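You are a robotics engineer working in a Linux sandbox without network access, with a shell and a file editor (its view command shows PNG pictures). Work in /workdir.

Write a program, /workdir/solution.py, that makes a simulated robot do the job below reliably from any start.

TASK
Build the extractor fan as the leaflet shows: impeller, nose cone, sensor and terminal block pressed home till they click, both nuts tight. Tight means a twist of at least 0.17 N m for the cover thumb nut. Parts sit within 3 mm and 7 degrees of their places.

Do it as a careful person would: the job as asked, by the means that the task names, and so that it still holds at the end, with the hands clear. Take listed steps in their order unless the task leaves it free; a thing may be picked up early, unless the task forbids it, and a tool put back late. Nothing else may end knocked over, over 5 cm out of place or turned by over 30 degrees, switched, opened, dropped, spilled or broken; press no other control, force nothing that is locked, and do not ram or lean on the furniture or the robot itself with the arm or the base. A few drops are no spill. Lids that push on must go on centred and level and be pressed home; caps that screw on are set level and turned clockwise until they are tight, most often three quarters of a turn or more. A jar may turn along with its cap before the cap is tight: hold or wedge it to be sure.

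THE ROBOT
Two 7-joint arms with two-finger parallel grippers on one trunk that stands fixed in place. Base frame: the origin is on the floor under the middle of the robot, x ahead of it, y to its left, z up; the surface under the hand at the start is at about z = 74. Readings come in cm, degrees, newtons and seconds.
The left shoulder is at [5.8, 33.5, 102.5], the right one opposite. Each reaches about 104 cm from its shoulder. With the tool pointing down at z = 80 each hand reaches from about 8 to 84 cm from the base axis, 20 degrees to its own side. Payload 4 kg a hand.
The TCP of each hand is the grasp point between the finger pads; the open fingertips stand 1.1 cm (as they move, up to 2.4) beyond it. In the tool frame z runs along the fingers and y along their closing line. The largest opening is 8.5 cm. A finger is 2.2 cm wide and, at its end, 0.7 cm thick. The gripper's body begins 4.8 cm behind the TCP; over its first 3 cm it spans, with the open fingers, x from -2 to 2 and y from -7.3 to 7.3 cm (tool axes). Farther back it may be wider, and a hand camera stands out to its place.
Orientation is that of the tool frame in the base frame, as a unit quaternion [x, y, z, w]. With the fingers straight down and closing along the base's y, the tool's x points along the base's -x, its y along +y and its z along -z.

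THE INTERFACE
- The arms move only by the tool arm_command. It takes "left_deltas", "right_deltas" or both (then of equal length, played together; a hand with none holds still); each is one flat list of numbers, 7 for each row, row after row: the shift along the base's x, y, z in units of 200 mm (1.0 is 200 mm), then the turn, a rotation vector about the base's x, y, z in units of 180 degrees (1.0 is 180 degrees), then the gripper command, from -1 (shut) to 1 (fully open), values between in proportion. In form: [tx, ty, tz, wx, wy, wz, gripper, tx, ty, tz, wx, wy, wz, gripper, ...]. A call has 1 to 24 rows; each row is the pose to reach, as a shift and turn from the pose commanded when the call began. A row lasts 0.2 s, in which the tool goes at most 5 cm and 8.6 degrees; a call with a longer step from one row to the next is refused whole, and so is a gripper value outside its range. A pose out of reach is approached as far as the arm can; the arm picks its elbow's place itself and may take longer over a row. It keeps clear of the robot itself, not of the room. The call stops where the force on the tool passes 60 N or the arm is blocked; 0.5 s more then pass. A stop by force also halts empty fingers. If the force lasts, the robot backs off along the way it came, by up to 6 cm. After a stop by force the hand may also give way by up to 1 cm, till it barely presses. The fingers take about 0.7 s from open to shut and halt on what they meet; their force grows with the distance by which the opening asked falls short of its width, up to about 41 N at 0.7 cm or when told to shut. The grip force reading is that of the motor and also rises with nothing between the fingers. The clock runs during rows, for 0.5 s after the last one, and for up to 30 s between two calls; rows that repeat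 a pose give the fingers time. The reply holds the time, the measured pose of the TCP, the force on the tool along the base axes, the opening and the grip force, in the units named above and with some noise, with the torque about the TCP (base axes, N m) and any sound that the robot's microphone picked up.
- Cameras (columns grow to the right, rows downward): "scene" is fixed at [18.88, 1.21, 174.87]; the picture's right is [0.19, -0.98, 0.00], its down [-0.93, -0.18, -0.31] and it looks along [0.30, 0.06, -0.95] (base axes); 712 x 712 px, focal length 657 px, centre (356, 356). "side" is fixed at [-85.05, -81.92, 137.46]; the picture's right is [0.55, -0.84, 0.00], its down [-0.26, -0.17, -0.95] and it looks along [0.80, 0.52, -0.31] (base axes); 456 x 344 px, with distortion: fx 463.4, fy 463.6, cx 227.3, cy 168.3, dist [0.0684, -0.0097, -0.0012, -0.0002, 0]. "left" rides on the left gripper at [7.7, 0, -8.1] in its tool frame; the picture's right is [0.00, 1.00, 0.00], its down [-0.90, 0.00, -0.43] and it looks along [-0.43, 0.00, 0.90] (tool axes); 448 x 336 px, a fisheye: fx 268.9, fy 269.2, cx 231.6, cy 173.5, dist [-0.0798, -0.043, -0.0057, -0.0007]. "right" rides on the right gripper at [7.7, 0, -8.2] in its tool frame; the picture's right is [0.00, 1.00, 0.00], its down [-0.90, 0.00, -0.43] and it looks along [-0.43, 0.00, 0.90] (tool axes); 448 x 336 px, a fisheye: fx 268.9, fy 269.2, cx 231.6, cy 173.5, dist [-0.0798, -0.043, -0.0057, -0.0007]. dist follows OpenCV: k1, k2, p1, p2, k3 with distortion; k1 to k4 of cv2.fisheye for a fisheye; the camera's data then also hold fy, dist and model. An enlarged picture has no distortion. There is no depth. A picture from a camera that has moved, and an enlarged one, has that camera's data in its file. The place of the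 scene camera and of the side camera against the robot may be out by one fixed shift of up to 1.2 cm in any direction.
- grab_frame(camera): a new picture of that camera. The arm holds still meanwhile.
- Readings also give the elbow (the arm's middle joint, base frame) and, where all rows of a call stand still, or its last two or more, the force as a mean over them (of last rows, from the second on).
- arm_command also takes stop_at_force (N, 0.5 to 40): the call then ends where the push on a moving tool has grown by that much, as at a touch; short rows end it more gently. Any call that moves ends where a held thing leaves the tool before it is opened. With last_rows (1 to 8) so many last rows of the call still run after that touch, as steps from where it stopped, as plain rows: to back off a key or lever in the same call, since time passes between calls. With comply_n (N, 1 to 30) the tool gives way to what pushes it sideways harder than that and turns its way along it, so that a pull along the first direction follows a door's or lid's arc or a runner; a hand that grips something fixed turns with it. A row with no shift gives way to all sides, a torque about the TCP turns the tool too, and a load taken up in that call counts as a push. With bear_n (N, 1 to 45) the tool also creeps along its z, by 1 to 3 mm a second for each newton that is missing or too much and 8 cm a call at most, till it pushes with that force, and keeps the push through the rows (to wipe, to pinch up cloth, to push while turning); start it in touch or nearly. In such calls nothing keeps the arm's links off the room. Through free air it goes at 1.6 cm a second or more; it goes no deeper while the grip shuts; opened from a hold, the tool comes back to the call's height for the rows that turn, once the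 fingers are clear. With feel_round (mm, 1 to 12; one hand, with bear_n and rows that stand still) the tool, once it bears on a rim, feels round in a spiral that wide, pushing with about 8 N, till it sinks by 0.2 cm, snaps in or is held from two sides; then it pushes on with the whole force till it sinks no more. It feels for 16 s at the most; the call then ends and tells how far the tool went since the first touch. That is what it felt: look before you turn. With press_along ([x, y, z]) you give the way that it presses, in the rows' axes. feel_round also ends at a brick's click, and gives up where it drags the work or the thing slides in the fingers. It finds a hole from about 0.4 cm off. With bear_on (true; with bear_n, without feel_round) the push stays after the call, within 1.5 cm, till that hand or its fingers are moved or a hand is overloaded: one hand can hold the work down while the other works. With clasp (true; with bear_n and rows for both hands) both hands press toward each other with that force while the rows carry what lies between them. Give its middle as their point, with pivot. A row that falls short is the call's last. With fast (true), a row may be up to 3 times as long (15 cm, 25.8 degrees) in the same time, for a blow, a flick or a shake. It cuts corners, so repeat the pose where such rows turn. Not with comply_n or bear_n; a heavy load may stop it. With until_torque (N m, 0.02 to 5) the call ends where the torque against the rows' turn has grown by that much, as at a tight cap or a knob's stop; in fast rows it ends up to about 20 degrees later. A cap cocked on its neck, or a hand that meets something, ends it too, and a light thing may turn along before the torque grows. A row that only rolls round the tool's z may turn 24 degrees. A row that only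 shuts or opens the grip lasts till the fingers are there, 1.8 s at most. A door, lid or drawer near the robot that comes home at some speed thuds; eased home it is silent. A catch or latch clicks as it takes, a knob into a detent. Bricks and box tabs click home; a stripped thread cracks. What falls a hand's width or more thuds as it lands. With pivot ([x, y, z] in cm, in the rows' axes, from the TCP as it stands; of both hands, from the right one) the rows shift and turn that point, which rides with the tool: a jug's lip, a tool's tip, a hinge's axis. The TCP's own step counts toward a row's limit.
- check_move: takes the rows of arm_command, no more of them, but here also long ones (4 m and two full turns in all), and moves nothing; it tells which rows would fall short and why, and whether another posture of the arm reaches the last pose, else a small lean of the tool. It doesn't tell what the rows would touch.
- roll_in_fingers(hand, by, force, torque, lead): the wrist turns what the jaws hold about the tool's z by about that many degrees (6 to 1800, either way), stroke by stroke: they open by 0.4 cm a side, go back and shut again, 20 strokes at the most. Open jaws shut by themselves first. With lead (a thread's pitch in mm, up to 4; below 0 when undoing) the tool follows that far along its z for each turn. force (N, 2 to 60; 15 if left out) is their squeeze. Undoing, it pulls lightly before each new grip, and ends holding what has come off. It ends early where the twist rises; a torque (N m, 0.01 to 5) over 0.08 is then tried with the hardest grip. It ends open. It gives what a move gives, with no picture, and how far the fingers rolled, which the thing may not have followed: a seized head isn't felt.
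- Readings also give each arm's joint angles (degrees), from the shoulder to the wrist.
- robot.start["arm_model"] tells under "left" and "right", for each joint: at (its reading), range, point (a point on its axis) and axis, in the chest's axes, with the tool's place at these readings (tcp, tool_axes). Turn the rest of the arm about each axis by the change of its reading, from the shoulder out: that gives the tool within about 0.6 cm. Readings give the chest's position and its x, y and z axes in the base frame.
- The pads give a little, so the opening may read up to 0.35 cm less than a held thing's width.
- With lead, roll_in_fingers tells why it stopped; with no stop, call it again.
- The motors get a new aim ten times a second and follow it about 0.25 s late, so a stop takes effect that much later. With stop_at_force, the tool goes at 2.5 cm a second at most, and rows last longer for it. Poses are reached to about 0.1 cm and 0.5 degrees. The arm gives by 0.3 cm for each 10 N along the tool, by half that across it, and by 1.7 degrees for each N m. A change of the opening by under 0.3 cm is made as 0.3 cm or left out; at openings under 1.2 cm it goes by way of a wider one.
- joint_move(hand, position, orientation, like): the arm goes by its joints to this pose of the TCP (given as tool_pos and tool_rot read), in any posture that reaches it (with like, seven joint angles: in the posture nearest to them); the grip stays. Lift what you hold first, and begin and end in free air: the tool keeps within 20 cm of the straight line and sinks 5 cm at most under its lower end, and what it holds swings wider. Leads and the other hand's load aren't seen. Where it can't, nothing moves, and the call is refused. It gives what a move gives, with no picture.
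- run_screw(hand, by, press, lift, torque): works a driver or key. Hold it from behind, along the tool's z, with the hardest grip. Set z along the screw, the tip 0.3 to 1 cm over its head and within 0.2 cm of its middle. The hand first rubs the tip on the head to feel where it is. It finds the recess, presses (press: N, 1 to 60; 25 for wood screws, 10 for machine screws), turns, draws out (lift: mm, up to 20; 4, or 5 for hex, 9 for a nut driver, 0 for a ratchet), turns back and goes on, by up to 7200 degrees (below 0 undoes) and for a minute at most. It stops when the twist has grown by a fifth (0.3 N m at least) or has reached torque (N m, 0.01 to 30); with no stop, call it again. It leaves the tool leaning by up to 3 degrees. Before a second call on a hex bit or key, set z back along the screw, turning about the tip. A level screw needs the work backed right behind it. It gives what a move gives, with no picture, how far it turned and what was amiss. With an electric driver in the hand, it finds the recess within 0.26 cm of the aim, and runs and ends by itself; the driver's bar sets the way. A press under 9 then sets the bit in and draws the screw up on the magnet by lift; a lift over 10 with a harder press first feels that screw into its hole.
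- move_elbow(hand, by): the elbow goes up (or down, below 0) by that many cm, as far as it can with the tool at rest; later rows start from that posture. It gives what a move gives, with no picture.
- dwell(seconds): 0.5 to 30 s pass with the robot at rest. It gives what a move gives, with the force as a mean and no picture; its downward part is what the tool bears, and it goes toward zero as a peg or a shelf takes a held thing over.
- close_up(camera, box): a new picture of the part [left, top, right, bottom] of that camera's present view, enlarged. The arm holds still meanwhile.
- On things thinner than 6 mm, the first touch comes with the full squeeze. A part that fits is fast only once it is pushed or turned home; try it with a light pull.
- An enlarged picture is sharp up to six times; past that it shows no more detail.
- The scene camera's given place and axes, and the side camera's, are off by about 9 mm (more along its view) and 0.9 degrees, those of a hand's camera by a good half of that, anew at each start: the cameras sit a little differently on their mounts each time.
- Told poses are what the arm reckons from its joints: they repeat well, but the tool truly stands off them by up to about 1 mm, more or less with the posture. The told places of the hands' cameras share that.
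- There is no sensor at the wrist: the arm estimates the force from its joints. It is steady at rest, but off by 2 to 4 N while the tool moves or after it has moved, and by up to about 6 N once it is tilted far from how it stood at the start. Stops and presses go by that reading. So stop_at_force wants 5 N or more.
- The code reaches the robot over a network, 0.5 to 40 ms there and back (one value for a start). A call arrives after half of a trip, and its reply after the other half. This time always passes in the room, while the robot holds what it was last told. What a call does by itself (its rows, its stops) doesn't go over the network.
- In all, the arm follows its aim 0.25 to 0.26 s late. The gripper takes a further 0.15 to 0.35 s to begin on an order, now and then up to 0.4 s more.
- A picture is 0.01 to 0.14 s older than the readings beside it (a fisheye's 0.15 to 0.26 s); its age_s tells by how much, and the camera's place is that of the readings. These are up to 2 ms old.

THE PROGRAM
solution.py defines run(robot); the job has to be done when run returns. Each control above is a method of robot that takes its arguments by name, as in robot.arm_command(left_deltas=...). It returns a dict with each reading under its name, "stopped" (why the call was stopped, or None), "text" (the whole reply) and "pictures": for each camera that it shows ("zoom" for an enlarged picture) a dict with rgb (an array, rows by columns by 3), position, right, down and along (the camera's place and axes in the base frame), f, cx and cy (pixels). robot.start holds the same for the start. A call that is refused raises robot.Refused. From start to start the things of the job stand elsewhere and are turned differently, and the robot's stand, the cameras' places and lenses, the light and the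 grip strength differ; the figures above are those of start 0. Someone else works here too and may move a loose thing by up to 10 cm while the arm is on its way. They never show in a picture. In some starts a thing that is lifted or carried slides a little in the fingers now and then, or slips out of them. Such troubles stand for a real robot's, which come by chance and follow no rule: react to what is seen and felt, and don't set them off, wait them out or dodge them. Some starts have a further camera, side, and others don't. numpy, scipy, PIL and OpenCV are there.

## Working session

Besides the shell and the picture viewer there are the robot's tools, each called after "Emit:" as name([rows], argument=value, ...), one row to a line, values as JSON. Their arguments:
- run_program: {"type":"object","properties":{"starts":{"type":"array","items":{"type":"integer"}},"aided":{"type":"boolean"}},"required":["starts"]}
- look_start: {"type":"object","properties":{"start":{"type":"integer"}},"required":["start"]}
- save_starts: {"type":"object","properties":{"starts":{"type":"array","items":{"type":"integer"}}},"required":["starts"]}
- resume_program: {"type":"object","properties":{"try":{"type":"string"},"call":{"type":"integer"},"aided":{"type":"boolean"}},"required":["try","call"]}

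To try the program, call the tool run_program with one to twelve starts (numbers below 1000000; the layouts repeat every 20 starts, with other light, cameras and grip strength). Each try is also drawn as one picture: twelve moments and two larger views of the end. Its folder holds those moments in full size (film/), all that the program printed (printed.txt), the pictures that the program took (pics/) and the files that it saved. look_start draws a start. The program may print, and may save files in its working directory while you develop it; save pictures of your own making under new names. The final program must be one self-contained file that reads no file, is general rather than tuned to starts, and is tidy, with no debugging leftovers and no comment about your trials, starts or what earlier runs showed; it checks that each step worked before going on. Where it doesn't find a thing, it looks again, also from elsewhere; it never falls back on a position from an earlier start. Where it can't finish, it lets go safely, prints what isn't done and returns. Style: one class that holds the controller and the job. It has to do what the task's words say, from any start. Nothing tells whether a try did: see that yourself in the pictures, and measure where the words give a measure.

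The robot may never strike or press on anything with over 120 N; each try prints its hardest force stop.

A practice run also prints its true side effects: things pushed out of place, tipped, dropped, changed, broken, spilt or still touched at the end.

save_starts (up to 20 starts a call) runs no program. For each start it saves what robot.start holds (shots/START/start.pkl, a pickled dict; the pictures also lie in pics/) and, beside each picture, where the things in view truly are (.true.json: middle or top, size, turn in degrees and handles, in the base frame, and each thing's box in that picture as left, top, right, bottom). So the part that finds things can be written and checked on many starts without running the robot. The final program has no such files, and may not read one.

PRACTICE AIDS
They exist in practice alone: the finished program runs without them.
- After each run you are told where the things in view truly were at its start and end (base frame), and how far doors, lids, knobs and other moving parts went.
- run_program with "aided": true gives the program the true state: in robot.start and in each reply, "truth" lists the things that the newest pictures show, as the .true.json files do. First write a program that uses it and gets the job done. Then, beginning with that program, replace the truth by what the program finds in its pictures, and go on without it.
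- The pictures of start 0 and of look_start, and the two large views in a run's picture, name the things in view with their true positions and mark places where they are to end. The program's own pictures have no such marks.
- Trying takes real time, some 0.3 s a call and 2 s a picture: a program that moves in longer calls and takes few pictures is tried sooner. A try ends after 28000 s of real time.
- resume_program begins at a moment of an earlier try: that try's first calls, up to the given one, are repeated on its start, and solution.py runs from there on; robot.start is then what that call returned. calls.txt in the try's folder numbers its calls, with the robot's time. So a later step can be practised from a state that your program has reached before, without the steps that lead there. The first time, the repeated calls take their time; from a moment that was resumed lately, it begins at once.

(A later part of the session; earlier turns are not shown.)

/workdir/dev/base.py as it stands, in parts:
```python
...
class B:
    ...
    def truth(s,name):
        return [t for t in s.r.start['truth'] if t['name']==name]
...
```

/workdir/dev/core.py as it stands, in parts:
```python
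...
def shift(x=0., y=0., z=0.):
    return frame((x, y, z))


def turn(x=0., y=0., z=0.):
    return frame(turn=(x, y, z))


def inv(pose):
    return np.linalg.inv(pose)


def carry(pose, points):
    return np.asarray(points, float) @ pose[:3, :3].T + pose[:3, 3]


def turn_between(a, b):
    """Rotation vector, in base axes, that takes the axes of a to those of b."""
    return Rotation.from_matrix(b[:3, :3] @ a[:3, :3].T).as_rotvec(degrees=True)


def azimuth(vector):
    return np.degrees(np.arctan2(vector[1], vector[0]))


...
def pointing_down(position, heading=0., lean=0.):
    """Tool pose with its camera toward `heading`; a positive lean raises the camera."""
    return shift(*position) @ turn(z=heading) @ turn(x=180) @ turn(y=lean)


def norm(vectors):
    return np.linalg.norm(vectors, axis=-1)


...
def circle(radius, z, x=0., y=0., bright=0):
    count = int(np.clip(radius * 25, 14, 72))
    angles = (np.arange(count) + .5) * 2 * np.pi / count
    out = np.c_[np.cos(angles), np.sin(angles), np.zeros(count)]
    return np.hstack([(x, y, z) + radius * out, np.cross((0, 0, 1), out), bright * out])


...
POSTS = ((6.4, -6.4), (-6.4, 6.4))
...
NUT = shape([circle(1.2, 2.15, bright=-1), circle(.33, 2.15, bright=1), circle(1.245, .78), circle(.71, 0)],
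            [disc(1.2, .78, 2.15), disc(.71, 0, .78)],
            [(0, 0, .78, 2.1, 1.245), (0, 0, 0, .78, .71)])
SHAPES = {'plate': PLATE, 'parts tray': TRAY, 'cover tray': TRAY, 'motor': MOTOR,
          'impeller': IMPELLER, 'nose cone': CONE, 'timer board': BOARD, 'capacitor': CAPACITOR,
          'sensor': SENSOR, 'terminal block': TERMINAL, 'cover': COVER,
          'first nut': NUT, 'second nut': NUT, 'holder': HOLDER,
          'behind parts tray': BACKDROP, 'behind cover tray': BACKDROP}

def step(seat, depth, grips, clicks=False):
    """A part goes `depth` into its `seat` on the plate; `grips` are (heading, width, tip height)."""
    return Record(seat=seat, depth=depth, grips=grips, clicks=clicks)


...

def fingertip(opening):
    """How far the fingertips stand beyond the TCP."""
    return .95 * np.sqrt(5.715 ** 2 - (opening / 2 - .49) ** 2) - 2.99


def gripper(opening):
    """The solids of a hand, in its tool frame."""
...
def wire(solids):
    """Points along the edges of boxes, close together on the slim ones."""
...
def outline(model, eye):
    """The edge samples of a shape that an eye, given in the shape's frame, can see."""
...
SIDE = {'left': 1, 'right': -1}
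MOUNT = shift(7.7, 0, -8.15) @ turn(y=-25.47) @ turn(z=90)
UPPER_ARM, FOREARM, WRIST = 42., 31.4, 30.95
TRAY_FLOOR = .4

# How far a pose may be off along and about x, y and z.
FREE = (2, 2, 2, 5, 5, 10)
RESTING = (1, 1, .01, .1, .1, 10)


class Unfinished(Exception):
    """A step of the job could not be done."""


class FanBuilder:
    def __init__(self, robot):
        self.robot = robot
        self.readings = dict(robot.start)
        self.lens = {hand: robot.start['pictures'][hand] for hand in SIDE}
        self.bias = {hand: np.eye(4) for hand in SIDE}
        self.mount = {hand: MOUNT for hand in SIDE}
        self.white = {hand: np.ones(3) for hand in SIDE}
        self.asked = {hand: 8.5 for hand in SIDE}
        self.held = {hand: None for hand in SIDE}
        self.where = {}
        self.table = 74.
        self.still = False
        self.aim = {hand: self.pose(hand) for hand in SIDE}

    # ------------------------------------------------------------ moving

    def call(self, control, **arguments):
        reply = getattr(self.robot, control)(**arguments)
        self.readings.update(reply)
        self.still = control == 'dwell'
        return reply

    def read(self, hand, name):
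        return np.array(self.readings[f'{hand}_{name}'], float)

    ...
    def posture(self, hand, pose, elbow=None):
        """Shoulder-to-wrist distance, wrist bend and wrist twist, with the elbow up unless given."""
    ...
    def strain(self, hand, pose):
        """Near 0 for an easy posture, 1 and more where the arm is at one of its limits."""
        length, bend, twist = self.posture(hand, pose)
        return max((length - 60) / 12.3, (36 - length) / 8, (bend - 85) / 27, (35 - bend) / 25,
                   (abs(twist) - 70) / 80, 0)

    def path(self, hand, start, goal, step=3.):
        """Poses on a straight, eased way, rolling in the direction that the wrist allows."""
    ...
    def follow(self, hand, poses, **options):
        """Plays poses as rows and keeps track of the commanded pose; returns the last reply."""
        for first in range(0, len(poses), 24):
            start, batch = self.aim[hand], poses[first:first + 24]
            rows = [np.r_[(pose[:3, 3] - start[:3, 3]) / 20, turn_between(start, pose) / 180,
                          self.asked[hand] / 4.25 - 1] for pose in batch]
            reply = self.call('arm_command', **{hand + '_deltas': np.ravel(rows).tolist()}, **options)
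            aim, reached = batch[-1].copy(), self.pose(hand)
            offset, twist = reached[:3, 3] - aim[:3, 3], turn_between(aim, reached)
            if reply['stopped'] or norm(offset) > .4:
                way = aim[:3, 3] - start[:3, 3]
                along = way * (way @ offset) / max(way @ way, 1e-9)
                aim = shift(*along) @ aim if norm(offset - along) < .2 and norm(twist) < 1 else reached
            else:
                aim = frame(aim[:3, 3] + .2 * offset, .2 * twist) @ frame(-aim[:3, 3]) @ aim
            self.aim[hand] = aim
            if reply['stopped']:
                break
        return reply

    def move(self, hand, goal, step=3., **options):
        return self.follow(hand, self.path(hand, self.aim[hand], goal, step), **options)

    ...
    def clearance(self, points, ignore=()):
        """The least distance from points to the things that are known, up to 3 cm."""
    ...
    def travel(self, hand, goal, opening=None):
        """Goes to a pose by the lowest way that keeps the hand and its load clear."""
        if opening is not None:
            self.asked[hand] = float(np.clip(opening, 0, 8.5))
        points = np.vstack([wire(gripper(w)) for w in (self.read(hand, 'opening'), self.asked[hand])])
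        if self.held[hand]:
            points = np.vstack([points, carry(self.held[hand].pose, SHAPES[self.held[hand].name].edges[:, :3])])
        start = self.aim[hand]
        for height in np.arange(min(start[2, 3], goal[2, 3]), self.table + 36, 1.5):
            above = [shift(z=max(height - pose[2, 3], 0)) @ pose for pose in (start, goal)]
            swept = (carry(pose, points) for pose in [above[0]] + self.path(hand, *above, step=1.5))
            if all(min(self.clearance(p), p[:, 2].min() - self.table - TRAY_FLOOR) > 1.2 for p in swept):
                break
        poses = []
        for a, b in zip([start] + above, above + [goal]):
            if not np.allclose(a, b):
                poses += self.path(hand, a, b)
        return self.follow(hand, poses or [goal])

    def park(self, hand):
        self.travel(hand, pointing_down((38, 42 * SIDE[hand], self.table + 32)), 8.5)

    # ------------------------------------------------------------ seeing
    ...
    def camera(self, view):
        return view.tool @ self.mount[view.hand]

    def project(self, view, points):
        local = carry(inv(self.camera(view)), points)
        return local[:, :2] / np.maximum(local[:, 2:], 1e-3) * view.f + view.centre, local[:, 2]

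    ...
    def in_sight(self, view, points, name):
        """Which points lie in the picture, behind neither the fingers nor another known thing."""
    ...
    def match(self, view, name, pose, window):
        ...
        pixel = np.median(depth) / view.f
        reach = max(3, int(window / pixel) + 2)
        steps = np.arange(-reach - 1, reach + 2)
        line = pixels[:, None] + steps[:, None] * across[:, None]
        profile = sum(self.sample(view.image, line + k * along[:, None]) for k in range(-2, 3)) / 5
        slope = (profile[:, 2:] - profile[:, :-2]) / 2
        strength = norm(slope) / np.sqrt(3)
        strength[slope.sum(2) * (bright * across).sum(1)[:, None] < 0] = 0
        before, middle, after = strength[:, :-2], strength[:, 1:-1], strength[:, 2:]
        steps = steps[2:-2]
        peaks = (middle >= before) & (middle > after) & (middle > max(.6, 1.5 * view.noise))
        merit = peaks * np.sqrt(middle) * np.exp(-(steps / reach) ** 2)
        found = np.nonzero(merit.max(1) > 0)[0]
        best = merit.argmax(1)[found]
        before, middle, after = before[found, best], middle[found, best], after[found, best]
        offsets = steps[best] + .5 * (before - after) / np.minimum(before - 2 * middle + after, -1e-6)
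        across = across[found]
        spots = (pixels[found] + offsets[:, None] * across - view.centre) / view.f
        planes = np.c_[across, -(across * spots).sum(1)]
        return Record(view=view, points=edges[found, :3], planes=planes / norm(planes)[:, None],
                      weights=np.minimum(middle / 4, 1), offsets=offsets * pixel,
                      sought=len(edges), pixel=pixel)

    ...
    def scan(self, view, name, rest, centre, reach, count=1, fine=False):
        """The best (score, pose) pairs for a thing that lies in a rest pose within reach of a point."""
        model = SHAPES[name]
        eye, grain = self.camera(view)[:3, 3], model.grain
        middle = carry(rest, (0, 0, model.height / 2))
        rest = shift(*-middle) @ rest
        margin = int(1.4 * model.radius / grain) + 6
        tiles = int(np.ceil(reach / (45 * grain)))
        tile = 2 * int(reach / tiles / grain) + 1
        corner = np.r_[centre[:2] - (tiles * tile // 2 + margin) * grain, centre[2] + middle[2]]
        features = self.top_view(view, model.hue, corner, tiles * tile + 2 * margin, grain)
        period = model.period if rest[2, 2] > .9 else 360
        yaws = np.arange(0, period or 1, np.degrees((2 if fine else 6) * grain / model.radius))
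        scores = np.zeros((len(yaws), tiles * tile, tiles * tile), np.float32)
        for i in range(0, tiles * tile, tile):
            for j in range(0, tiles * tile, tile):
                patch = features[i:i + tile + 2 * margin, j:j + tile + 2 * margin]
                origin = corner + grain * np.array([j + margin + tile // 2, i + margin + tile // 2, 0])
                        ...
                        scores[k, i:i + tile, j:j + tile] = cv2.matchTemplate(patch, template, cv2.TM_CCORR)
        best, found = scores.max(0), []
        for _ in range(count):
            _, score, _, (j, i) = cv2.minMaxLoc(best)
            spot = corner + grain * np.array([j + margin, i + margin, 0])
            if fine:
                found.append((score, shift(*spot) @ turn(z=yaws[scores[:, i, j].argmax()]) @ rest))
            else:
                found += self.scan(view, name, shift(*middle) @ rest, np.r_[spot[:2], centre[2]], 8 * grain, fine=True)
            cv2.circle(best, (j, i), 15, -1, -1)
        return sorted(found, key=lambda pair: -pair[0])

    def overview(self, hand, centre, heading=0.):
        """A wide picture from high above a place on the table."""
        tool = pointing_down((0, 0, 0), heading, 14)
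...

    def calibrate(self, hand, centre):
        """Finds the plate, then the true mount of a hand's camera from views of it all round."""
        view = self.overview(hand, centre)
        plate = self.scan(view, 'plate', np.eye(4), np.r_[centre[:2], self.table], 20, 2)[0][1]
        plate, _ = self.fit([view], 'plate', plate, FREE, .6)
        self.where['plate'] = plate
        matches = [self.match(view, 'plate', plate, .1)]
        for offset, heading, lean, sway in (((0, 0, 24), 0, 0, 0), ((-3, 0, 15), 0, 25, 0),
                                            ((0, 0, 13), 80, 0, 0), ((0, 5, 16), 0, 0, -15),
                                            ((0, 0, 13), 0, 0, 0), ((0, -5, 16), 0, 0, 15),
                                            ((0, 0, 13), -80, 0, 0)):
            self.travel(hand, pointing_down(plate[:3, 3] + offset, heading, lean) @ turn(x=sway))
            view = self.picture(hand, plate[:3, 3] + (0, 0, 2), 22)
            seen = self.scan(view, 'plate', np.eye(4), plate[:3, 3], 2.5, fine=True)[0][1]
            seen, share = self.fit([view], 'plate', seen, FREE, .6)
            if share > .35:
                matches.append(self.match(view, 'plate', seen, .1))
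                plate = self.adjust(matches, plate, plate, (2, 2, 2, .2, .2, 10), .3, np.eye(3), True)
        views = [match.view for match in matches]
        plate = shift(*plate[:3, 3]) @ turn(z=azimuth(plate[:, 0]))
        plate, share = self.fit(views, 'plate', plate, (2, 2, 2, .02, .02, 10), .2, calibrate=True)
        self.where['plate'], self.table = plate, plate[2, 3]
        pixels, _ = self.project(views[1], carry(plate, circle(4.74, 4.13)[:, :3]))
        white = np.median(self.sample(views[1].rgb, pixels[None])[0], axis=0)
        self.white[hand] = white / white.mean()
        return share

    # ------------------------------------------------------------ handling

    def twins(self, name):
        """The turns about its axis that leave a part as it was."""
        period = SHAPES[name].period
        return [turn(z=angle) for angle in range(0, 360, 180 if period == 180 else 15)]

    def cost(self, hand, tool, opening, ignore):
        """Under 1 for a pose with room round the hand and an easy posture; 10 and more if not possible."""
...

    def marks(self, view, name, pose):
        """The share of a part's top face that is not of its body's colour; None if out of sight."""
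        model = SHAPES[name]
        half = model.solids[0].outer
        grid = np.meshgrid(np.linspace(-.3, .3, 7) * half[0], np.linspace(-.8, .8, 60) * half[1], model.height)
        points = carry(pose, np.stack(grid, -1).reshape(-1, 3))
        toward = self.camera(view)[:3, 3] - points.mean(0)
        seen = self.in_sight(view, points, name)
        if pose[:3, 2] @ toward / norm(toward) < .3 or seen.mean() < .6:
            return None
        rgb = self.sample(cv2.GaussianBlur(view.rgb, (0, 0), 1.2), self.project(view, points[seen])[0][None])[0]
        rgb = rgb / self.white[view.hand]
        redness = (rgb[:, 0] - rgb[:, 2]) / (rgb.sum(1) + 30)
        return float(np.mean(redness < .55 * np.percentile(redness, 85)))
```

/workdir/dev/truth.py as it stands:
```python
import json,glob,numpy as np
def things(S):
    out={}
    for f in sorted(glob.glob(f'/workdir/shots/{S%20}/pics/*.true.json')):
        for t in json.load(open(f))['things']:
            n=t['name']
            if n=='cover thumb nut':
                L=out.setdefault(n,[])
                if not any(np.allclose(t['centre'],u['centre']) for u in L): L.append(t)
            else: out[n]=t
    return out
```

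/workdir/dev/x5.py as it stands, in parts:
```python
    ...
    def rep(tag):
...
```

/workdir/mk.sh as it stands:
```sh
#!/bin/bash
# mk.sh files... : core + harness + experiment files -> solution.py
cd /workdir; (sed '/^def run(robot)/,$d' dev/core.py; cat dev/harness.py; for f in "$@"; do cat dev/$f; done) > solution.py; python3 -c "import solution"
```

```bash
cd /workdir && cp dev/core.py dev/core_v1.py && python3 - <<'EOF'
s=open('dev/core.py').read()
def sub(a,b,n=1):
    global s
    assert s.count(a)>=1,a
    assert n==0 or s.count(a)==n,(a,s.count(a))
    s=s.replace(a,b)

sub('''def norm(vectors):''','''def level(pose, z):
    """The pose set upright at a height."""
    return shift(*pose[:2, 3], z) @ turn(z=azimuth(pose[:, 0]))


def norm(vectors):''')

a=s.index('def step(seat'); b=s.index('def fingertip')
s=s[:a]+'''def step(tray, seat, depth, grips, clicks=False, flat=False):
    """A part comes from a tray, where it may lie `flat`, and goes `depth` into its `seat` on the plate.

    Its `grips` are (heading, width, height of the fingertips).
    """
    return Record(tray=tray, seat=seat, depth=depth, grips=grips, clicks=clicks, flat=flat)


STEPS = {
    'motor': step('parts tray', shift(z=.535), .76, [(0, 3.8, 1.05)]),
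    'impeller': step('parts tray', shift(z=3.1), 1.25, [(0, 2.78, 1.25)], clicks=True),
    'nose cone': step('parts tray', shift(z=5.12), .65, [(0, 2.2, .2)], clicks=True),
    'timer board': step('parts tray', shift(6.4, 1.2, .5), 1, [(0, 5, 2.6)]),
    'capacitor': step('parts tray', shift(-6.3, -4.5, .5), 1, [(0, 1.8, 2)]),
    'sensor': step('parts tray', shift(-6.4, .5, .5), 1, [(0, 2, 2.1)], clicks=True, flat=True),
    'terminal block': step('parts tray', shift(0, -6.35, .5) @ turn(z=90), 1, [(0, 3, 1.8)],
                           clicks=True, flat=True),
    'cover': step('cover tray', shift(z=.5), 1.5, [(0, 3.4, 6.95), (90, 3.4, 6.95)]),
    'first nut': step('cover tray', shift(*POSTS[0], 7.2), 1.1, [(0, 2.5, 1.1)]),
    'second nut': step('cover tray', shift(*POSTS[1], 7.2), 1.1, [(0, 2.5, 1.1)]),
}


def middle(name, pose):
    return carry(pose, (0, 0, SHAPES[name].height / 2))


def rests(name):
    """The ways in which a part can lie on a level floor, the one in which it comes first."""
    points = SHAPES[name].edges[:, :3]
    turns = [turn(), turn(y=90), turn(x=180)] + [turn(x=90)] * (SHAPES[name].period == 180)
    poses = [shift(z=-carry(t, points)[:, 2].min() * (t[2, 2] < .9)) @ t for t in turns]
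    if name == 'cover':
        return poses[:1]
    return [poses[1], poses[0], poses[3]] if STEPS[name].flat else poses


'''+s[b:]

sub('''class Unfinished(Exception):
    """A step of the job could not be done."""
''','''class Mishap(Exception):
    """An attempt went wrong; another may succeed."""
''')
sub('''TRAY_FLOOR = .4
''','''TRAY_FLOOR = .4
HEADROOM = 5.5          # height over the table that clears any small part
THREAD_PITCH = .1
TIGHT = .3              # N m, well over the 0.17 asked for
''')
sub('''        self.where = {}
        self.table = 74.
''','''        self.where = {}
        self.seated = {}
        self.finished = []
        self.heard = []
        self.table = 74.
        self.table_for = {}
        self.busy = set(SIDE)
''')
sub('''        self.still = control == 'dwell'
''','''        self.still = control == 'dwell'
        self.heard.append(str(reply.get('heard')))
''')
sub('''(36 - length) / 8, (bend - 85) / 27, (35 - bend) / 25,''','''(31 - length) / 6, (bend - 85) / 27, (25 - bend) / 26,''')
sub('''            self.aim[hand] = aim
            if reply['stopped']:''','''            self.aim[hand] = aim
            load = self.held[hand]
            if load and self.asked[hand] == 0 and self.read(hand, 'opening') < load.width - .7:
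                self.held[hand] = None
                self.lost_at = carry(reached, load.pose[:3, 3])
                raise Mishap(f'the {load.name} left the fingers')
            if reply['stopped']:''')
sub('''        start = self.aim[hand]
        for height in''','''        for other in self.busy - {hand}:
            self.busy = set()
            self.park(other)
        self.busy = {hand}
        start = self.aim[hand]
        for height in''')
sub('''            if all(min(self.clearance(p), p[:, 2].min() - self.table - TRAY_FLOOR) > 1.2 for p in swept):''',
    '''            if all(p[:, 2].min() > self.table + HEADROOM and self.clearance(p) > 1.2 for p in swept):''')
sub('''        return self.follow(hand, poses or [goal])

    def park(self, hand):
        self.travel(hand, pointing_down((38, 42 * SIDE[hand], self.table + 32)), 8.5)
''','''        reply = self.follow(hand, poses or [goal])
        reached = self.pose(hand)
        if reply['stopped'] or norm(reached[:3, 3] - goal[:3, 3]) > 1 or norm(turn_between(reached, goal)) > 4:
            raise Mishap(f'the {hand} hand did not get where it was sent')

    def park(self, hand):
        self.travel(hand, pointing_down((38, 42 * SIDE[hand], self.table + 32)), 8.5)
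        self.busy.discard(hand)

    def back_off(self, hand, opening, height=3.):
        """Lets go and rises."""
        self.grip(hand, opening)
        self.held[hand] = None
        self.move(hand, shift(z=height) @ self.aim[hand], 1.5)
''')
sub('''        self.where['plate'], self.table = plate, plate[2, 3]
''','''        self.where['plate'] = plate
        self.table = self.table_for[hand] = plate[2, 3]
''')
sub('''        middle = carry(rest, (0, 0, model.height / 2))
        rest = shift(*-middle) @ rest''','''        core = middle(name, rest)
        rest = shift(*-core) @ rest''')
sub('centre[2] + middle[2]]','centre[2] + core[2]]')
sub('shift(*middle) @ rest, np.r_','shift(*core) @ rest, np.r_')
sub('''        before, middle, after = strength''','''        before, here, after = strength''')
sub('''(middle >= before) & (middle > after) & (middle > max''','''(here >= before) & (here > after) & (here > max''')
sub('np.sqrt(middle) *','np.sqrt(here) *')
sub('before, middle, after = before[found, best], middle[found, best]','before, here, after = before[found, best], here[found, best]')
sub('before - 2 * middle + after','before - 2 * here + after')
sub('np.minimum(middle / 4, 1)','np.minimum(here / 4, 1)')

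a=s.index('    # ------------------------------------------------------------ handling')
marks=s[s.index('    def marks(self'):]
s=s[:a]+marks+'''
    # ------------------------------------------------------------ finding

    def floor(self, point):
        """The height of what a loose part lies on at a point."""
        supports = [('parts tray', (11.1, 14.1), TRAY_FLOOR), ('cover tray', (11.1, 14.1), TRAY_FLOOR),
                    ('plate', (8.5, 8.5), 7.2 if 'cover' in self.seated else .5)]
        for name, half, height in supports:
            if name in self.where and (np.abs(carry(inv(self.where[name]), point)[:2]) < half).all():
                return self.table + height
        return self.table

    def hand_for(self, point):
        """The hand on whose side of the plate a point lies."""
        return 'left' if point[1] > self.where['plate'][1, 3] - 5 else 'right'

    def find_tray(self, tray, side):
        """Finds the tray on one side of the plate; the room behind it is left to the leaflet."""
        for offset in ((3, 27), (3, 40), (15, 27), (-9, 27)):
            centre = self.where['plate'][:3, 3] + (offset[0], side * offset[1], 0)
            view = self.overview(self.hand_for(centre), centre)
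            score, pose = self.scan(view, tray, np.eye(4), centre, 12, 2)[0]
            if score > .6:
                self.where[tray] = pose = self.fit([view], tray, pose)[0]
                angle = max((0, 90, 180, 270), key=lambda angle: (pose @ turn(z=angle))[0, 0])
                self.where['behind ' + tray] = (pose @ turn(z=angle) @ shift(x=18 if angle % 180 else 15)
                                                @ turn(y=27))
                return view
        raise Mishap(f'the {tray} was not found')

    def spot(self, view, name, centre, reach, ways):
        """Seeks a part in a picture, in the given ways of lying and apart from the other parts."""
        self.where.pop(name, None)
        centre = np.r_[centre[:2], self.floor(centre)]
        found = [pair for rest in ways for pair in self.scan(view, name, rest, centre, reach, 3)]
        fixtures = [other for other in self.where if other not in STEPS]
        for score, pose in sorted(found, key=lambda pair: -pair[0]):
            point = middle(name, pose)
            if score > (.55 if SHAPES[name].hue is None else .7) and self.clearance([point], fixtures) > .3:
                pose = shift(z=self.floor(point) - centre[2]) @ pose
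                self.where[name] = self.fit([view], name, pose, window=.4)[0]
                return True
        return False

    def take_stock(self, view, tray):
        """Notes where the parts of a tray lie; a larger part claims its place before a smaller one."""
        names = [name for name in STEPS if STEPS[name].tray == tray and name not in self.seated]
        for name in names:
            self.where.pop(name, None)
        for name in sorted(names, key=lambda name: -SHAPES[name].radius):
            self.spot(view, name, self.where[tray][:3, 3], 20, rests(name)[:1])

    def search(self, name):
        """Looks for a part from high above, wherever and however it may lie."""
        tray = STEPS[name].tray
        home, plate = self.where[tray][:3, 3], self.where['plate'][:3, 3]
        view = self.overview(self.hand_for(home), home)
        self.take_stock(view, tray)
        if self.spot(view, name, home, 20, rests(name)):
            return
        outward = (0, 20 * np.sign(home[1] - plate[1]), 0)
        for centre in (plate, (home + plate) / 2, home + outward, home - (12, 0, 0), home + (12, 0, 0),
                       2 * plate - home):
            if self.spot(self.overview(self.hand_for(centre), centre), name, centre, 16, rests(name)):
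                return
        raise Mishap(f'the {name} was not found')

    def inspect(self, hand, name):
        """Measures a loose part from close by; returns how far it is from where it was thought to be."""
        known = self.where[name]
        centre = middle(name, known)
        view = self.picture(hand, centre, 2 * SHAPES[name].radius + 3.5)
        rest = shift(z=-self.floor(centre)) @ known
        score, seen = self.scan(view, name, rest, np.r_[centre[:2], self.floor(centre)], 1.5, fine=True)[0]
        away = norm(middle(name, seen) - centre)
        pose, share = self.fit([view], name, known if away < .4 else seen, window=.4)
        if share < .45:
            del self.where[name]
            raise Mishap(f'the {name} is not where it was')
        self.where[name] = pose
        return away

    def check_plate(self, hand, point, size):
        """Measures the plate afresh round a point, by the cover once that is on."""
        name = 'cover' if 'cover' in self.seated else 'plate'
        seat = self.seated.get(name, np.eye(4))
        view = self.picture(hand, point, size)
        pose, share = self.fit([view], name, level(self.where['plate'], self.table_for[hand]) @ seat,
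                               (.5, .5, .02, .05, .05, 2), .4)
        if share < .4:
            raise Mishap('the back plate is not where it was')
        self.where['plate'] = plate = pose @ inv(seat)
        self.where.update({part: plate @ place for part, place in self.seated.items()})

    def check_load(self, hand):
        """Measures how the part sits in the fingers, where it may have slid."""
        load = self.held[hand]
        name = load.name
        view = self.picture(hand, middle(name, self.pose(hand) @ load.pose), 2 * SHAPES[name].radius + 2)
        known, axes = view.tool @ load.pose, view.tool[:3, :3]
        pose, share = self.fit([view], name, known, (.3, .05, .01, .3, .3, 2), .3, axes)
        slid, slid_share = self.fit([view], name, known, (.5, .05, .5, .5, 8, 2), .8, axes)
        if norm(middle(name, pose) - middle(name, known)) > .1 or share < slid_share - .1:
            pose, share = slid, slid_share
        if share < .4:
            raise Mishap(f'the {name} sits askew in the fingers')
        load.pose = inv(view.tool) @ pose

    def find_top(self, hand, name):
        """Looks at the narrow sides of a lying part till it sees the marks of its top face."""
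        centring = shift(z=SHAPES[name].height / 2)
        known = self.where[name]
        for angle in (0, 180) if name == 'sensor' else (0, 180, 90, 270):
            pose = known @ centring @ turn(x=angle) @ inv(centring)
            toward, centre = pose[:3, 2], middle(name, pose)
            heading = np.clip(azimuth(toward) * SIDE[hand], -140, 110) * SIDE[hand]
            tool = pointing_down((0, 0, 0), heading)
            tool[:3, 3] = centre + 11 * toward + (0, 0, 15.5) - carry(tool, MOUNT[:3, 3])
            self.travel(hand, tool, 8.5)
            view = self.picture(hand, centre, 6)
            pose, share = self.fit([view], name, pose, window=.4)
            if share < .45:
                del self.where[name]
                raise Mishap(f'the {name} is not where it was')
            if (self.marks(view, name, pose) or 0) > .12:
                self.where[name] = pose
                return
        raise Mishap(f'the top of the {name} was not found')

    # ------------------------------------------------------------ planning

    def twins(self, name):
        """The turns about its axis that leave a part as it was."""
        period = SHAPES[name].period
        return [turn(z=angle) for angle in range(0, 360, 180 if period == 180 else 15)]

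    def cost(self, hand, tool, opening, ignore):
        """Under 1 for a pose with room round the hand and an easy posture; 10 and more if not possible."""
        strain = self.strain(hand, tool)
        if strain >= 1:
            return 20 + strain
        room = self.clearance(carry(tool, wire(gripper(opening))), ignore)
        return (10 - room if room < .05 else .3 / room) + 2 * strain ** 2

    def placing(self, hand, name, grip, width):
        """(cost, twin) of the best way to seat a part that lies in the hand at the pose `grip`."""
        seat = self.where['plate'] @ STEPS[name].seat
        return min(((self.cost(hand, seat @ twin @ inv(grip), width + .7, ['motor', 'impeller']), twin)
                    for twin in self.twins(name)), key=lambda pair: pair[0])

    def upright_grasps(self, hand, name, pose):
        """(tool pose, width, further cost) of the grasps from which an upright part can be seated."""
        grasps = []
        for heading, width, height in STEPS[name].grips:
            for lean in (0, -12, 12, -24, 24):
                tip = pointing_down((0, 0, height + 1.1 * np.sin(np.radians(abs(lean)))), heading, lean)
                tool = tip @ shift(z=-fingertip(width))
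                further = abs(lean) / 12 + self.placing(hand, name, inv(tool), width)[0]
                grasps += [(level(pose, pose[2, 3]) @ twin @ tool, width, further) for twin in self.twins(name)]
        return grasps

    def lying(self, name, pose):
        """For a part on its side: its frame spun so that x points down, its half sizes and its length."""
        axis = pose[:3, 2] * (1, 1, 0) / norm(pose[:2, 2])
        spun = shift(*pose[:3, 3])
        spun[:3, :3] = np.c_[(0, 0, -1), np.cross(axis, (0, 0, -1)), axis]
        return (spun, *carry(inv(spun) @ pose, SHAPES[name].edges[:, :3]).max(0))

    def slanted_grasps(self, hand, name, pose):
        """Grasps of a lying part that lean over its top end, so that a quarter turn stands it up."""
        spun, depth, half, length = self.lying(name, pose)
        tip = pointing_down((min(depth - .7, .5), 0, max(.44 * length, 1.1)), 0, 60)
        return [(spun @ tip @ shift(z=-fingertip(2 * half)), 2 * half, 0)]

    def flat_grasps(self, hand, name, pose):
        """Grasps of a lying part from straight above, across it or lengthwise."""
        spun, depth, half, length = self.lying(name, pose)
        centre = carry(spun, (0, 0, length / 2))
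        return [(pointing_down(centre + (0, 0, height - depth + fingertip(width)), azimuth(spun[:, 2]) + heading)
                 @ shift(x=aside), width, abs(aside))
                for heading, width in ((0, 2 * half), (180, 2 * half), (90, length), (270, length))
                for height in (.2, .45) for aside in (0, -.45, .45)]

    def choose(self, hand, name, grasps, pose):
        """The best grasp of a part at a pose, with the opening at which to come in."""
        best = Record(cost=np.inf)
        for tool, width, further in sorted(grasps(hand, name, pose), key=lambda grasp: grasp[2]):
            further += norm(turn_between(self.pose(hand), tool)) / 900
            for gap in (1.4, .7, .3):
                if further + .3 / gap < best.cost:
                    cost = further + .3 / gap + self.cost(hand, tool, width + gap, [name])
                    if cost < best.cost:
                        best = Record(tool=tool, width=width, opening=width + gap, cost=cost)
        return best

    def free_spots(self, hand, lean):
        """Tool poses, with their costs, that set the load down on a clear part of its tray."""
        load = self.held[hand]
        tray, points = self.where[STEPS[load.name].tray], carry(load.pose, SHAPES[load.name].edges[:, :3])
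        options = []
        for x in np.linspace(-7, 7, 5):
            for y in np.linspace(-10, 10, 6):
                spot = carry(tray, (x, y, 1.))
                if self.clearance(spot + circle(2, 0)[:, :3]) < 1.5:
                    continue
                for heading in range(-150, 151, 30):
                    tool = pointing_down((0, 0, 0), heading, lean)
                    turned = carry(tool, points)
                    tool[:3, 3] = (*spot[:2] - turned[:, :2].mean(0), self.table + TRAY_FLOOR - turned[:, 2].min())
                    cost = self.cost(hand, tool, load.width + 1.4, [])
                    if cost < 10:
                        options.append(Record(tool=tool, cost=cost))
        if not options:
            raise Mishap(f'no room to set the {load.name} down')
        return options

    # ------------------------------------------------------------ handling

    def pick(self, hand, name, grasps):
        """Takes a part, after a last look at it from just above."""
        for _ in range(4):
            planned = self.where[name]
            grasp = self.choose(hand, name, grasps, planned)
            if grasp.cost >= 10:
                raise Mishap(f'no way to take the {name}')
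            top = carry(planned, SHAPES[name].edges[:, :3])[:, 2].max()
            lift = shift(z=top + 1.5 - carry(grasp.tool, wire(gripper(grasp.width)))[:, 2].min())
            self.travel(hand, lift @ grasp.tool, grasp.opening)
            if self.inspect(hand, name) < .4:
                break
        else:
            raise Mishap(f'the {name} does not stay put')
        tool = self.where[name] @ inv(planned) @ grasp.tool
        self.move(hand, lift @ tool)
        self.move(hand, tool, .5, stop_at_force=10)
        lying = self.where.pop(name)
        if norm(self.pose(hand)[:3, 3] - tool[:3, 3]) > .3:
            raise Mishap(f'the fingers met something at the {name}')
        if abs(self.grip(hand, 0) - grasp.width + .1) > .35:
            raise Mishap(f'the fingers missed the {name}')
        view = self.picture(hand, middle(name, lying), 2 * SHAPES[name].radius + 2)
        grip = inv(view.tool) @ lying
        grip[1, 3] -= middle(name, grip)[1]
        lying, _ = self.fit([view], name, view.tool @ grip, (.2, .2, .01, .1, .1, 3))
        self.held[hand] = Record(name=name, pose=inv(view.tool) @ lying, width=grasp.width)
        self.move(hand, shift(z=2) @ self.aim[hand], 1.)

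    def put(self, hand, tool):
        """Sets the load down on the tray."""
        load = self.held[hand]
        self.travel(hand, shift(z=1.5) @ tool)
        self.move(hand, shift(z=-.3) @ tool, .2, stop_at_force=6)
        self.where[load.name] = tool @ load.pose
        self.back_off(hand, load.width + 1.4)

    def stand_up(self, hand, name):
        """Stands a lying part on its foot, first turning it on the tray if its top is hard to get at."""
        if STEPS[name].flat:
            self.find_top(hand, name)
        if self.choose(hand, name, self.slanted_grasps, self.where[name]).cost > 3:
            self.pick(hand, name, self.flat_grasps)
            grip = self.held[hand].pose
            self.put(hand, min(self.free_spots(hand, 0), key=lambda spot: spot.cost + self.choose(
                hand, name, self.slanted_grasps, spot.tool @ grip).cost).tool)
        self.pick(hand, name, self.slanted_grasps)
        self.put(hand, min(self.free_spots(hand, 60), key=lambda spot: spot.cost).tool)
        self.where[name] = level(self.where[name], self.table + TRAY_FLOOR)

    def insert(self, hand):
        """Lowers the load into its seat, presses it home and lets go."""
        load = self.held[hand]
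        name, job = load.name, STEPS[load.name]
        place = job.seat @ self.placing(hand, name, load.pose, load.width)[1]
        hover = 9.3 if name == 'cover' else max(job.depth + 1.3, HEADROOM + .2 - job.seat[2, 3])
        aside, size = (6, 20) if name == 'cover' else (0, 12)

        def goal(height):
            return shift(z=height) @ self.where['plate'] @ place @ inv(load.pose)

        def gap():
            return self.pose(hand)[2, 3] - goal(0)[2, 3]

        for nudge in ((0, 0), (0, 0), (.1, 0), (-.1, 0), (0, .1), (0, -.1)):
            self.travel(hand, shift(*-aside * goal(0)[:2, 0]) @ goal(hover))
            self.check_load(hand)
            self.check_plate(hand, (self.where['plate'] @ place)[:3, 3] + (0, 0, .5), size)
            nudge = shift(*nudge)
            self.move(hand, goal(hover) @ nudge)
            self.heard.clear()
            if not self.move(hand, goal(job.depth + .3) @ nudge, .5, stop_at_force=8)['stopped']:
                self.move(hand, goal(-.3) @ nudge, .2, stop_at_force=8)
            if gap() < job.depth - .22:
                break
        else:
            raise Mishap(f'the {name} does not go into its seat')
        for force in () if SHAPES[name] is NUT else (20, 30, 40):
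            if 'snap' in self.heard if job.clicks else gap() < .12:
                break
            self.move(hand, goal(-1.6) @ nudge, .2, stop_at_force=force)
        self.seated[name] = place
        self.where[name] = self.where['plate'] @ place
        self.back_off(hand, load.width + .7)

    def standing_proud(self, hand, name):
        """How high over its seat a part sits, from a picture."""
        known = self.where[name]
        view = self.picture(hand, middle(name, known), 2 * SHAPES[name].radius + 2.5)
        guess = shift(z=.4 * (SHAPES[name] is NUT)) @ known
        pose, share = self.fit([view], name, guess, (.02, .02, .5, 1, 1, 5), .5)
        if share < .4:
            del self.seated[name], self.where[name]
            raise Mishap(f'the {name} is not in its seat')
        return pose[2, 3] - known[2, 3]

    def press_home(self, hand, name):
        """Presses on a seated part with shut fingers."""
        tool = pointing_down(carry(self.where[name], (0, 0, SHAPES[name].height + fingertip(0))),
                             azimuth(self.pose(hand)[:, 0]))
        self.travel(hand, shift(z=2) @ tool, 0)
        self.move(hand, shift(z=-.3) @ tool, .2, stop_at_force=6)
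        self.move(hand, shift(z=-1.6) @ self.aim[hand], .2)
        self.move(hand, shift(z=3) @ tool, 1.)
        self.grip(hand, 8.5)

    def roll(self, hand, name, by, force, torque):
        """Turns a nut on its stud; tells whether the twist rose to the torque."""
        self.move(hand, self.nut_grip(name, 3))
        self.move(hand, self.nut_grip(name, 0), .5, stop_at_force=8)
        reply = self.call('roll_in_fingers', hand=hand, by=by, force=force, torque=torque, lead=10 * THREAD_PITCH)
        self.aim[hand] = self.pose(hand)
        self.back_off(hand, 3.9)
        self.aim[hand] = self.pose(hand)
        return 'twist' in str(reply['stopped'])

    def screw_on(self, name):
        """Runs a nut down its stud till it sits on the cover, then tightens it."""
        tool = pointing_down(carry(self.where[name], (0, 0, 1.1 + fingertip(2.5))))
        hand = min(SIDE, key=lambda hand: self.strain(hand, tool) + .15 * (hand not in self.busy))
        heading, resists, gap = 40 - 25 * SIDE[hand], False, .7
        for _ in range(12):
            def grip(height):
                return pointing_down(carry(self.where[name], (0, 0, 1.1 + fingertip(2.5) + height)), heading)

            self.travel(hand, grip(gap + 3), 3.9)
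            self.check_plate(hand, self.where[name][:3, 3], 13)
            gap = self.standing_proud(hand, name)
            down = resists and gap < .15
            self.move(hand, grip(gap + 3))
            self.move(hand, grip(gap), .5, stop_at_force=8)
            by, force, torque = (60, 40, TIGHT) if down else (900, 20, .08)
            reply = self.call('roll_in_fingers', hand=hand, by=by, force=force, torque=torque,
                              lead=10 * THREAD_PITCH)
            self.aim[hand] = self.pose(hand)
            self.back_off(hand, 3.9)
            self.aim[hand] = self.pose(hand)
            resists = down or 'twist' in str(reply['stopped'])
            if down and 'twist' in str(reply['stopped']):
                return
        raise Mishap(f'the {name} does not get tight')

    # ------------------------------------------------------------ the job

    def prepare(self):
        """Calibrates each hand on the empty plate and takes stock of the tray on its side."""
        centre = np.array([50., 2.])
        for hand, tray in (('right', 'cover tray'), ('left', 'parts tray')):
            self.calibrate(hand, centre)
            centre = self.where['plate'][:3, 3]
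            self.take_stock(self.find_tray(tray, SIDE[hand]), tray)
        if 'timer board' in self.where:
            self.where['holder'] = self.where['timer board']

    def install(self, name):
        """One attempt at a step of the leaflet, from wherever the part now is."""
        if name not in self.seated:
            if name not in self.where:
                self.search(name)
            hand = 'left' if STEPS[name].tray == 'parts tray' else 'right'
            if self.where[name][2, 2] < .9:
                self.stand_up(hand, name)
            self.pick(hand, name, self.upright_grasps)
            self.insert(hand)
            proud = self.standing_proud(hand, name)
            if SHAPES[name] is not NUT and (proud > .3 or STEPS[name].clicks and 'snap' not in self.heard):
                self.press_home(hand, name)
                if self.standing_proud(hand, name) > .3:
                    raise Mishap(f'the {name} is not home')
        if SHAPES[name] is NUT:
            self.screw_on(name)

    def recover(self):
        """Frees the hands after a mishap."""
        for hand in self.busy.copy():
            if self.held[hand]:
                self.put(hand, min(self.free_spots(hand, 0), key=lambda spot: spot.cost).tool)
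            else:
                self.back_off(hand, min(max(self.read(hand, 'opening') + 1, 3), 8.5), 4)

    def build(self):
        try:
            self.prepare()
            for name in STEPS:
                for _ in range(5):
                    try:
                        self.install(name)
                        self.finished.append(name)
                        break
                    except Mishap as mishap:
                        print(f'{name}: {mishap}')
                        self.recover()
                else:
                    break
        except (Mishap, self.robot.Refused) as trouble:
            print(trouble)
        for hand in self.busy.copy():
            self.park(hand)
        left_over = [name for name in STEPS if name not in self.finished]
        print('Not done: ' + ', '.join(left_over) if left_over else 'The fan is built.')


def run(robot):
    FanBuilder(robot).build()
'''
a=s.index('    def roll(self, hand'); b=s.index('    def screw_on')
s=s[:a]+s[b:]
open('dev/core.py','w').write(s)
EOF
cat > dev/harness.py <<'EOF'


# ================= dev harness =================
import pickle, time, os, traceback, builtins
from PIL import Image
TN={'plate':'fan back plate','parts tray':'fan parts tray','cover tray':'fan cover tray','motor':'fan motor','impeller':'impeller','nose cone':'nose cone','timer board':'timer board','capacitor':'capacitor','sensor':'humidity sensor','terminal block':'terminal block','cover':'fan cover','first nut':'cover thumb nut','second nut':'cover thumb nut'}
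np.set_printoptions(precision=2,suppress=True,linewidth=200,legacy='1.25')
LOG=[]
def log(*a):
    if not LOG: LOG.append(open('log.txt','a'))
    LOG[0].write(' '.join(f'{x:.2f}' if isinstance(x,(float,np.floating)) else str(x) for x in a)+'\n'); LOG[0].flush()
def print(*a): builtins.print(*a); log('!!',*a)
class Spy:
    def __init__(s,r): s.r=r; s.start=r.start; s.Refused=r.Refused; s.n=0; s.truth={}; s.fresh={}; s.note(r.start)
    def note(s,rep):
        for t in rep.get('truth') or []:
            if t['name']!='cover thumb nut': s.truth[t['name']]=t; s.fresh[t['name']]=s.n
        n=[t for t in rep.get('truth') or [] if t['name']=='cover thumb nut']
        if n: s.truth['nuts']=n; s.fresh['cover thumb nut']=s.n
    def __getattr__(s,k):
        def f(**a):
            try: rep=getattr(s.r,k)(**a)
            except s.Refused as e: s.n+=1; log(s.n,k,'REFUSED',e); raise
            s.n+=1; s.note(rep)
            h=a.get('hand') or ('left' if 'left_deltas' in a else 'right' if 'right_deltas' in a else None)
            line=f"{s.n} {k} { {x:(len(v)//7 if x.endswith('deltas') else v) for x,v in a.items()} }"
            if h: line+=f" t={rep.get('time')} pos={rep.get(h+'_tool_pos')} F={rep.get(h+'_ft_force')} T={rep.get(h+'_ft_torque')} w={rep.get(h+'_opening')} g={rep.get(h+'_gripper_force')} q={rep.get(h+'_joint angles')}"
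            extra=[l[:150] for l in rep['text'].split('\n') if not l.startswith(('left','right','time','chest','truth'))] if k not in('close_up','grab_frame') else []
            log(line+(' || '+' '.join(extra) if extra else ''))
            return rep
        return f
class Dev(FanBuilder):
    keep=True; depth=0
    def __init__(s,robot):
        if 'pictures' not in robot.start or 'arm_model' not in robot.start or robot.start.get('time',0)>0:
            s.robot=None; s.raw=robot; return
        super().__init__(Spy(robot)); s.start0={k:v for k,v in robot.start.items() if k in('arm_model','chest position')}
    def log(s,*a): log('#',*a)
    def mark(s,tag):
        s.call('dwell',seconds=.5); st={k:v for k,v in s.__dict__.items() if k not in('robot','raw')}; st['n']=s.robot.n
        st['readings']={k:v for k,v in s.readings.items() if k!='pictures'}
        pickle.dump(st,open(f'mark_{s.robot.n}.pkl','wb')); s.log('MARK',tag,s.robot.n,'t',s.readings['time'],'cpu',time.process_time())
    def resume(s,path):
        st=pickle.load(open(path,'rb')); now=s.raw.start; s.robot=Spy(s.raw); s.robot.n=st.pop('n')
        s.__dict__.update(st); s.robot.start=s.start0; s.readings.update(now)
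    def picture(s,hand,point,size):
        v=super().picture(hand,point,size); v.n=s.robot.n
        if s.keep:
            d=dict(v.__dict__); d.pop('image'); d['rgb']=cv2.imencode('.jpg',v.rgb,[1,97,cv2.IMWRITE_JPEG_SAMPLING_FACTOR,cv2.IMWRITE_JPEG_SAMPLING_FACTOR_444])[1]
            pickle.dump(dict(view=d,mount=dict(s.mount),white=dict(s.white),where=dict(s.where),held=dict(s.held),seated=dict(s.seated),table=s.table,truth=dict(s.robot.truth)),open(f'view{s.robot.n:04d}.pkl','wb'))
        return v
    def draw(s,view,name,pose,tag=''):
        im=cv2.resize((255*(view.rgb/255)**.7).astype(np.uint8),None,fx=1.5,fy=1.5,interpolation=cv2.INTER_CUBIC)
        for nm,ps in (zip(name,pose) if isinstance(name,list) else [(name,pose)]):
            E=outline(SHAPES[nm],carry(inv(ps),s.camera(view)[:3,3])); P=carry(ps,E[:,:3]); P=P[s.in_sight(view,P,nm)]
            for u in (s.project(view,P)[0]+.5)*1.5-.5: cv2.circle(im,tuple(np.round(u*16).astype(int)),14,(255,0,255),-1,cv2.LINE_AA,4)
        if tag is not None: Image.fromarray(im).save(f'd{view.n:04d}{tag}.jpg',quality=85)
        return im
    def err(s,name,pose):
        c=carry(pose,(0,0,SHAPES[name].height/2)); T=s.robot.truth
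        L=T.get('nuts',[]) if 'nut' in name else [T[TN[name]]] if TN.get(name) in T else []
        if not L: return ''
        t=min(L,key=lambda t:norm(c-t['centre'])); return f"| err{(c-t['centre']).round(2)} yaw={t['yaw']} tilt={t['tilt']} foot={t['foot_top_z'][0]}"
    def fit(s,views,name,guess,spread=RESTING,window=.3,axes=np.eye(3),calibrate=False):
        p,sh=super().fit(views,name,guess,spread,window,axes,calibrate)
        who=traceback.extract_stack(limit=2)[0].name
        if who!='calibrate' or calibrate:
            s.log(f'fit[{who}]',name,float(sh),axes.T@(middle(name,p)-middle(name,guess)),(axes.T@turn_between(guess,p)).round(1),s.err(name,p))
            if s.keep and who!='spot': s.draw(views[0],name,p)
        if calibrate: m=inv(MOUNT)@s.mount[views[0].hand]; s.log('mount',len(views),m[:3,3],turn_between(np.eye(4),m),'table',p[2,3],'bright',views[1].rgb.mean(),'noise',views[1].noise)
        return p,sh
    def scan(s,view,name,*a,**k):
        s.depth+=1
        try: r=super().scan(view,name,*a,**k)
        finally: s.depth-=1
        who=traceback.extract_stack(limit=2)[0].name
        if not s.depth and (who!='calibrate' or len(r)>1): s.log(f'scan[{who}]',name,np.array([x for x,_ in r]),s.err(name,r[0][1]))
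        return r
    def take_stock(s,view,tray):
        super().take_stock(view,tray); N=[n for n in s.where if not n.startswith(('behind','holder'))]; s.draw(view,N,[s.where[n] for n in N])
    def marks(s,*a):
        r=super().marks(*a); s.log('marks',r); return r
    def choose(s,hand,name,grasps,pose):
        g=super().choose(hand,name,grasps,pose); who=traceback.extract_stack(limit=2)[0].name
        if who!='<lambda>' and hasattr(g,'tool'): s.log('choose',who,hand,name,grasps.__name__,g.cost,'open',g.opening,'hd',round(azimuth(g.tool[:,0])),'lean',round(np.degrees(np.arcsin(g.tool[2,0]))),np.round(s.posture(hand,g.tool)))
        return g
    def install(s,name):
        s.mark('install '+name); return super().install(name)
    def insert(s,hand):
        s.mark('insert'); return super().insert(hand)
    def screw_on(s,name):
        s.mark('screw'); super().screw_on(name)
        h=list(s.busy)[0]; s.picture(h,s.where[name][:3,3],13); s.log('nut end',s.err(name,s.where[name]),s.err('cover',s.where['cover']))
    def prepare(s):
        if not s.where: super().prepare()
def main(robot,path=None):
    s=Dev(robot)
    if path: s.resume(path)
    try: s.build()
    except Exception: print(traceback.format_exc()); raise
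    s.log('END t',s.readings['time'],'cpu',time.process_time())
EOF
cat > dev/full.py <<'EOF'
def run(robot): main(robot)
EOF
sed -i 's/            for name in STEPS:\n                for _ in range(5)/X/' dev/core.py
python3 - <<'EOF'
s=open('/workdir/dev/core.py').read()
s=s.replace('''            for name in STEPS:
                for _ in range(5):''','''            for name in list(STEPS)[len(self.finished):]:
                for _ in range(5):''')
open('/workdir/dev/core.py','w').write(s)
EOF
./mk.sh full.py
cat > dev/off.py <<'EOF'
"""offline plan check on the true layouts"""
import sys,pickle,time; sys.path[:0]=['/workdir/dev']
from core import *
from truth import things
TN={'plate':'fan back plate','parts tray':'fan parts tray','cover tray':'fan cover tray','motor':'fan motor','impeller':'impeller','nose cone':'nose cone','timer board':'timer board','capacitor':'capacitor','sensor':'humidity sensor','terminal block':'terminal block','cover':'fan cover'}
def world(S):
    s=FanBuilder(Record(start=pickle.load(open(f'/workdir/shots/{S}/start.pkl','rb')))); T=things(S)
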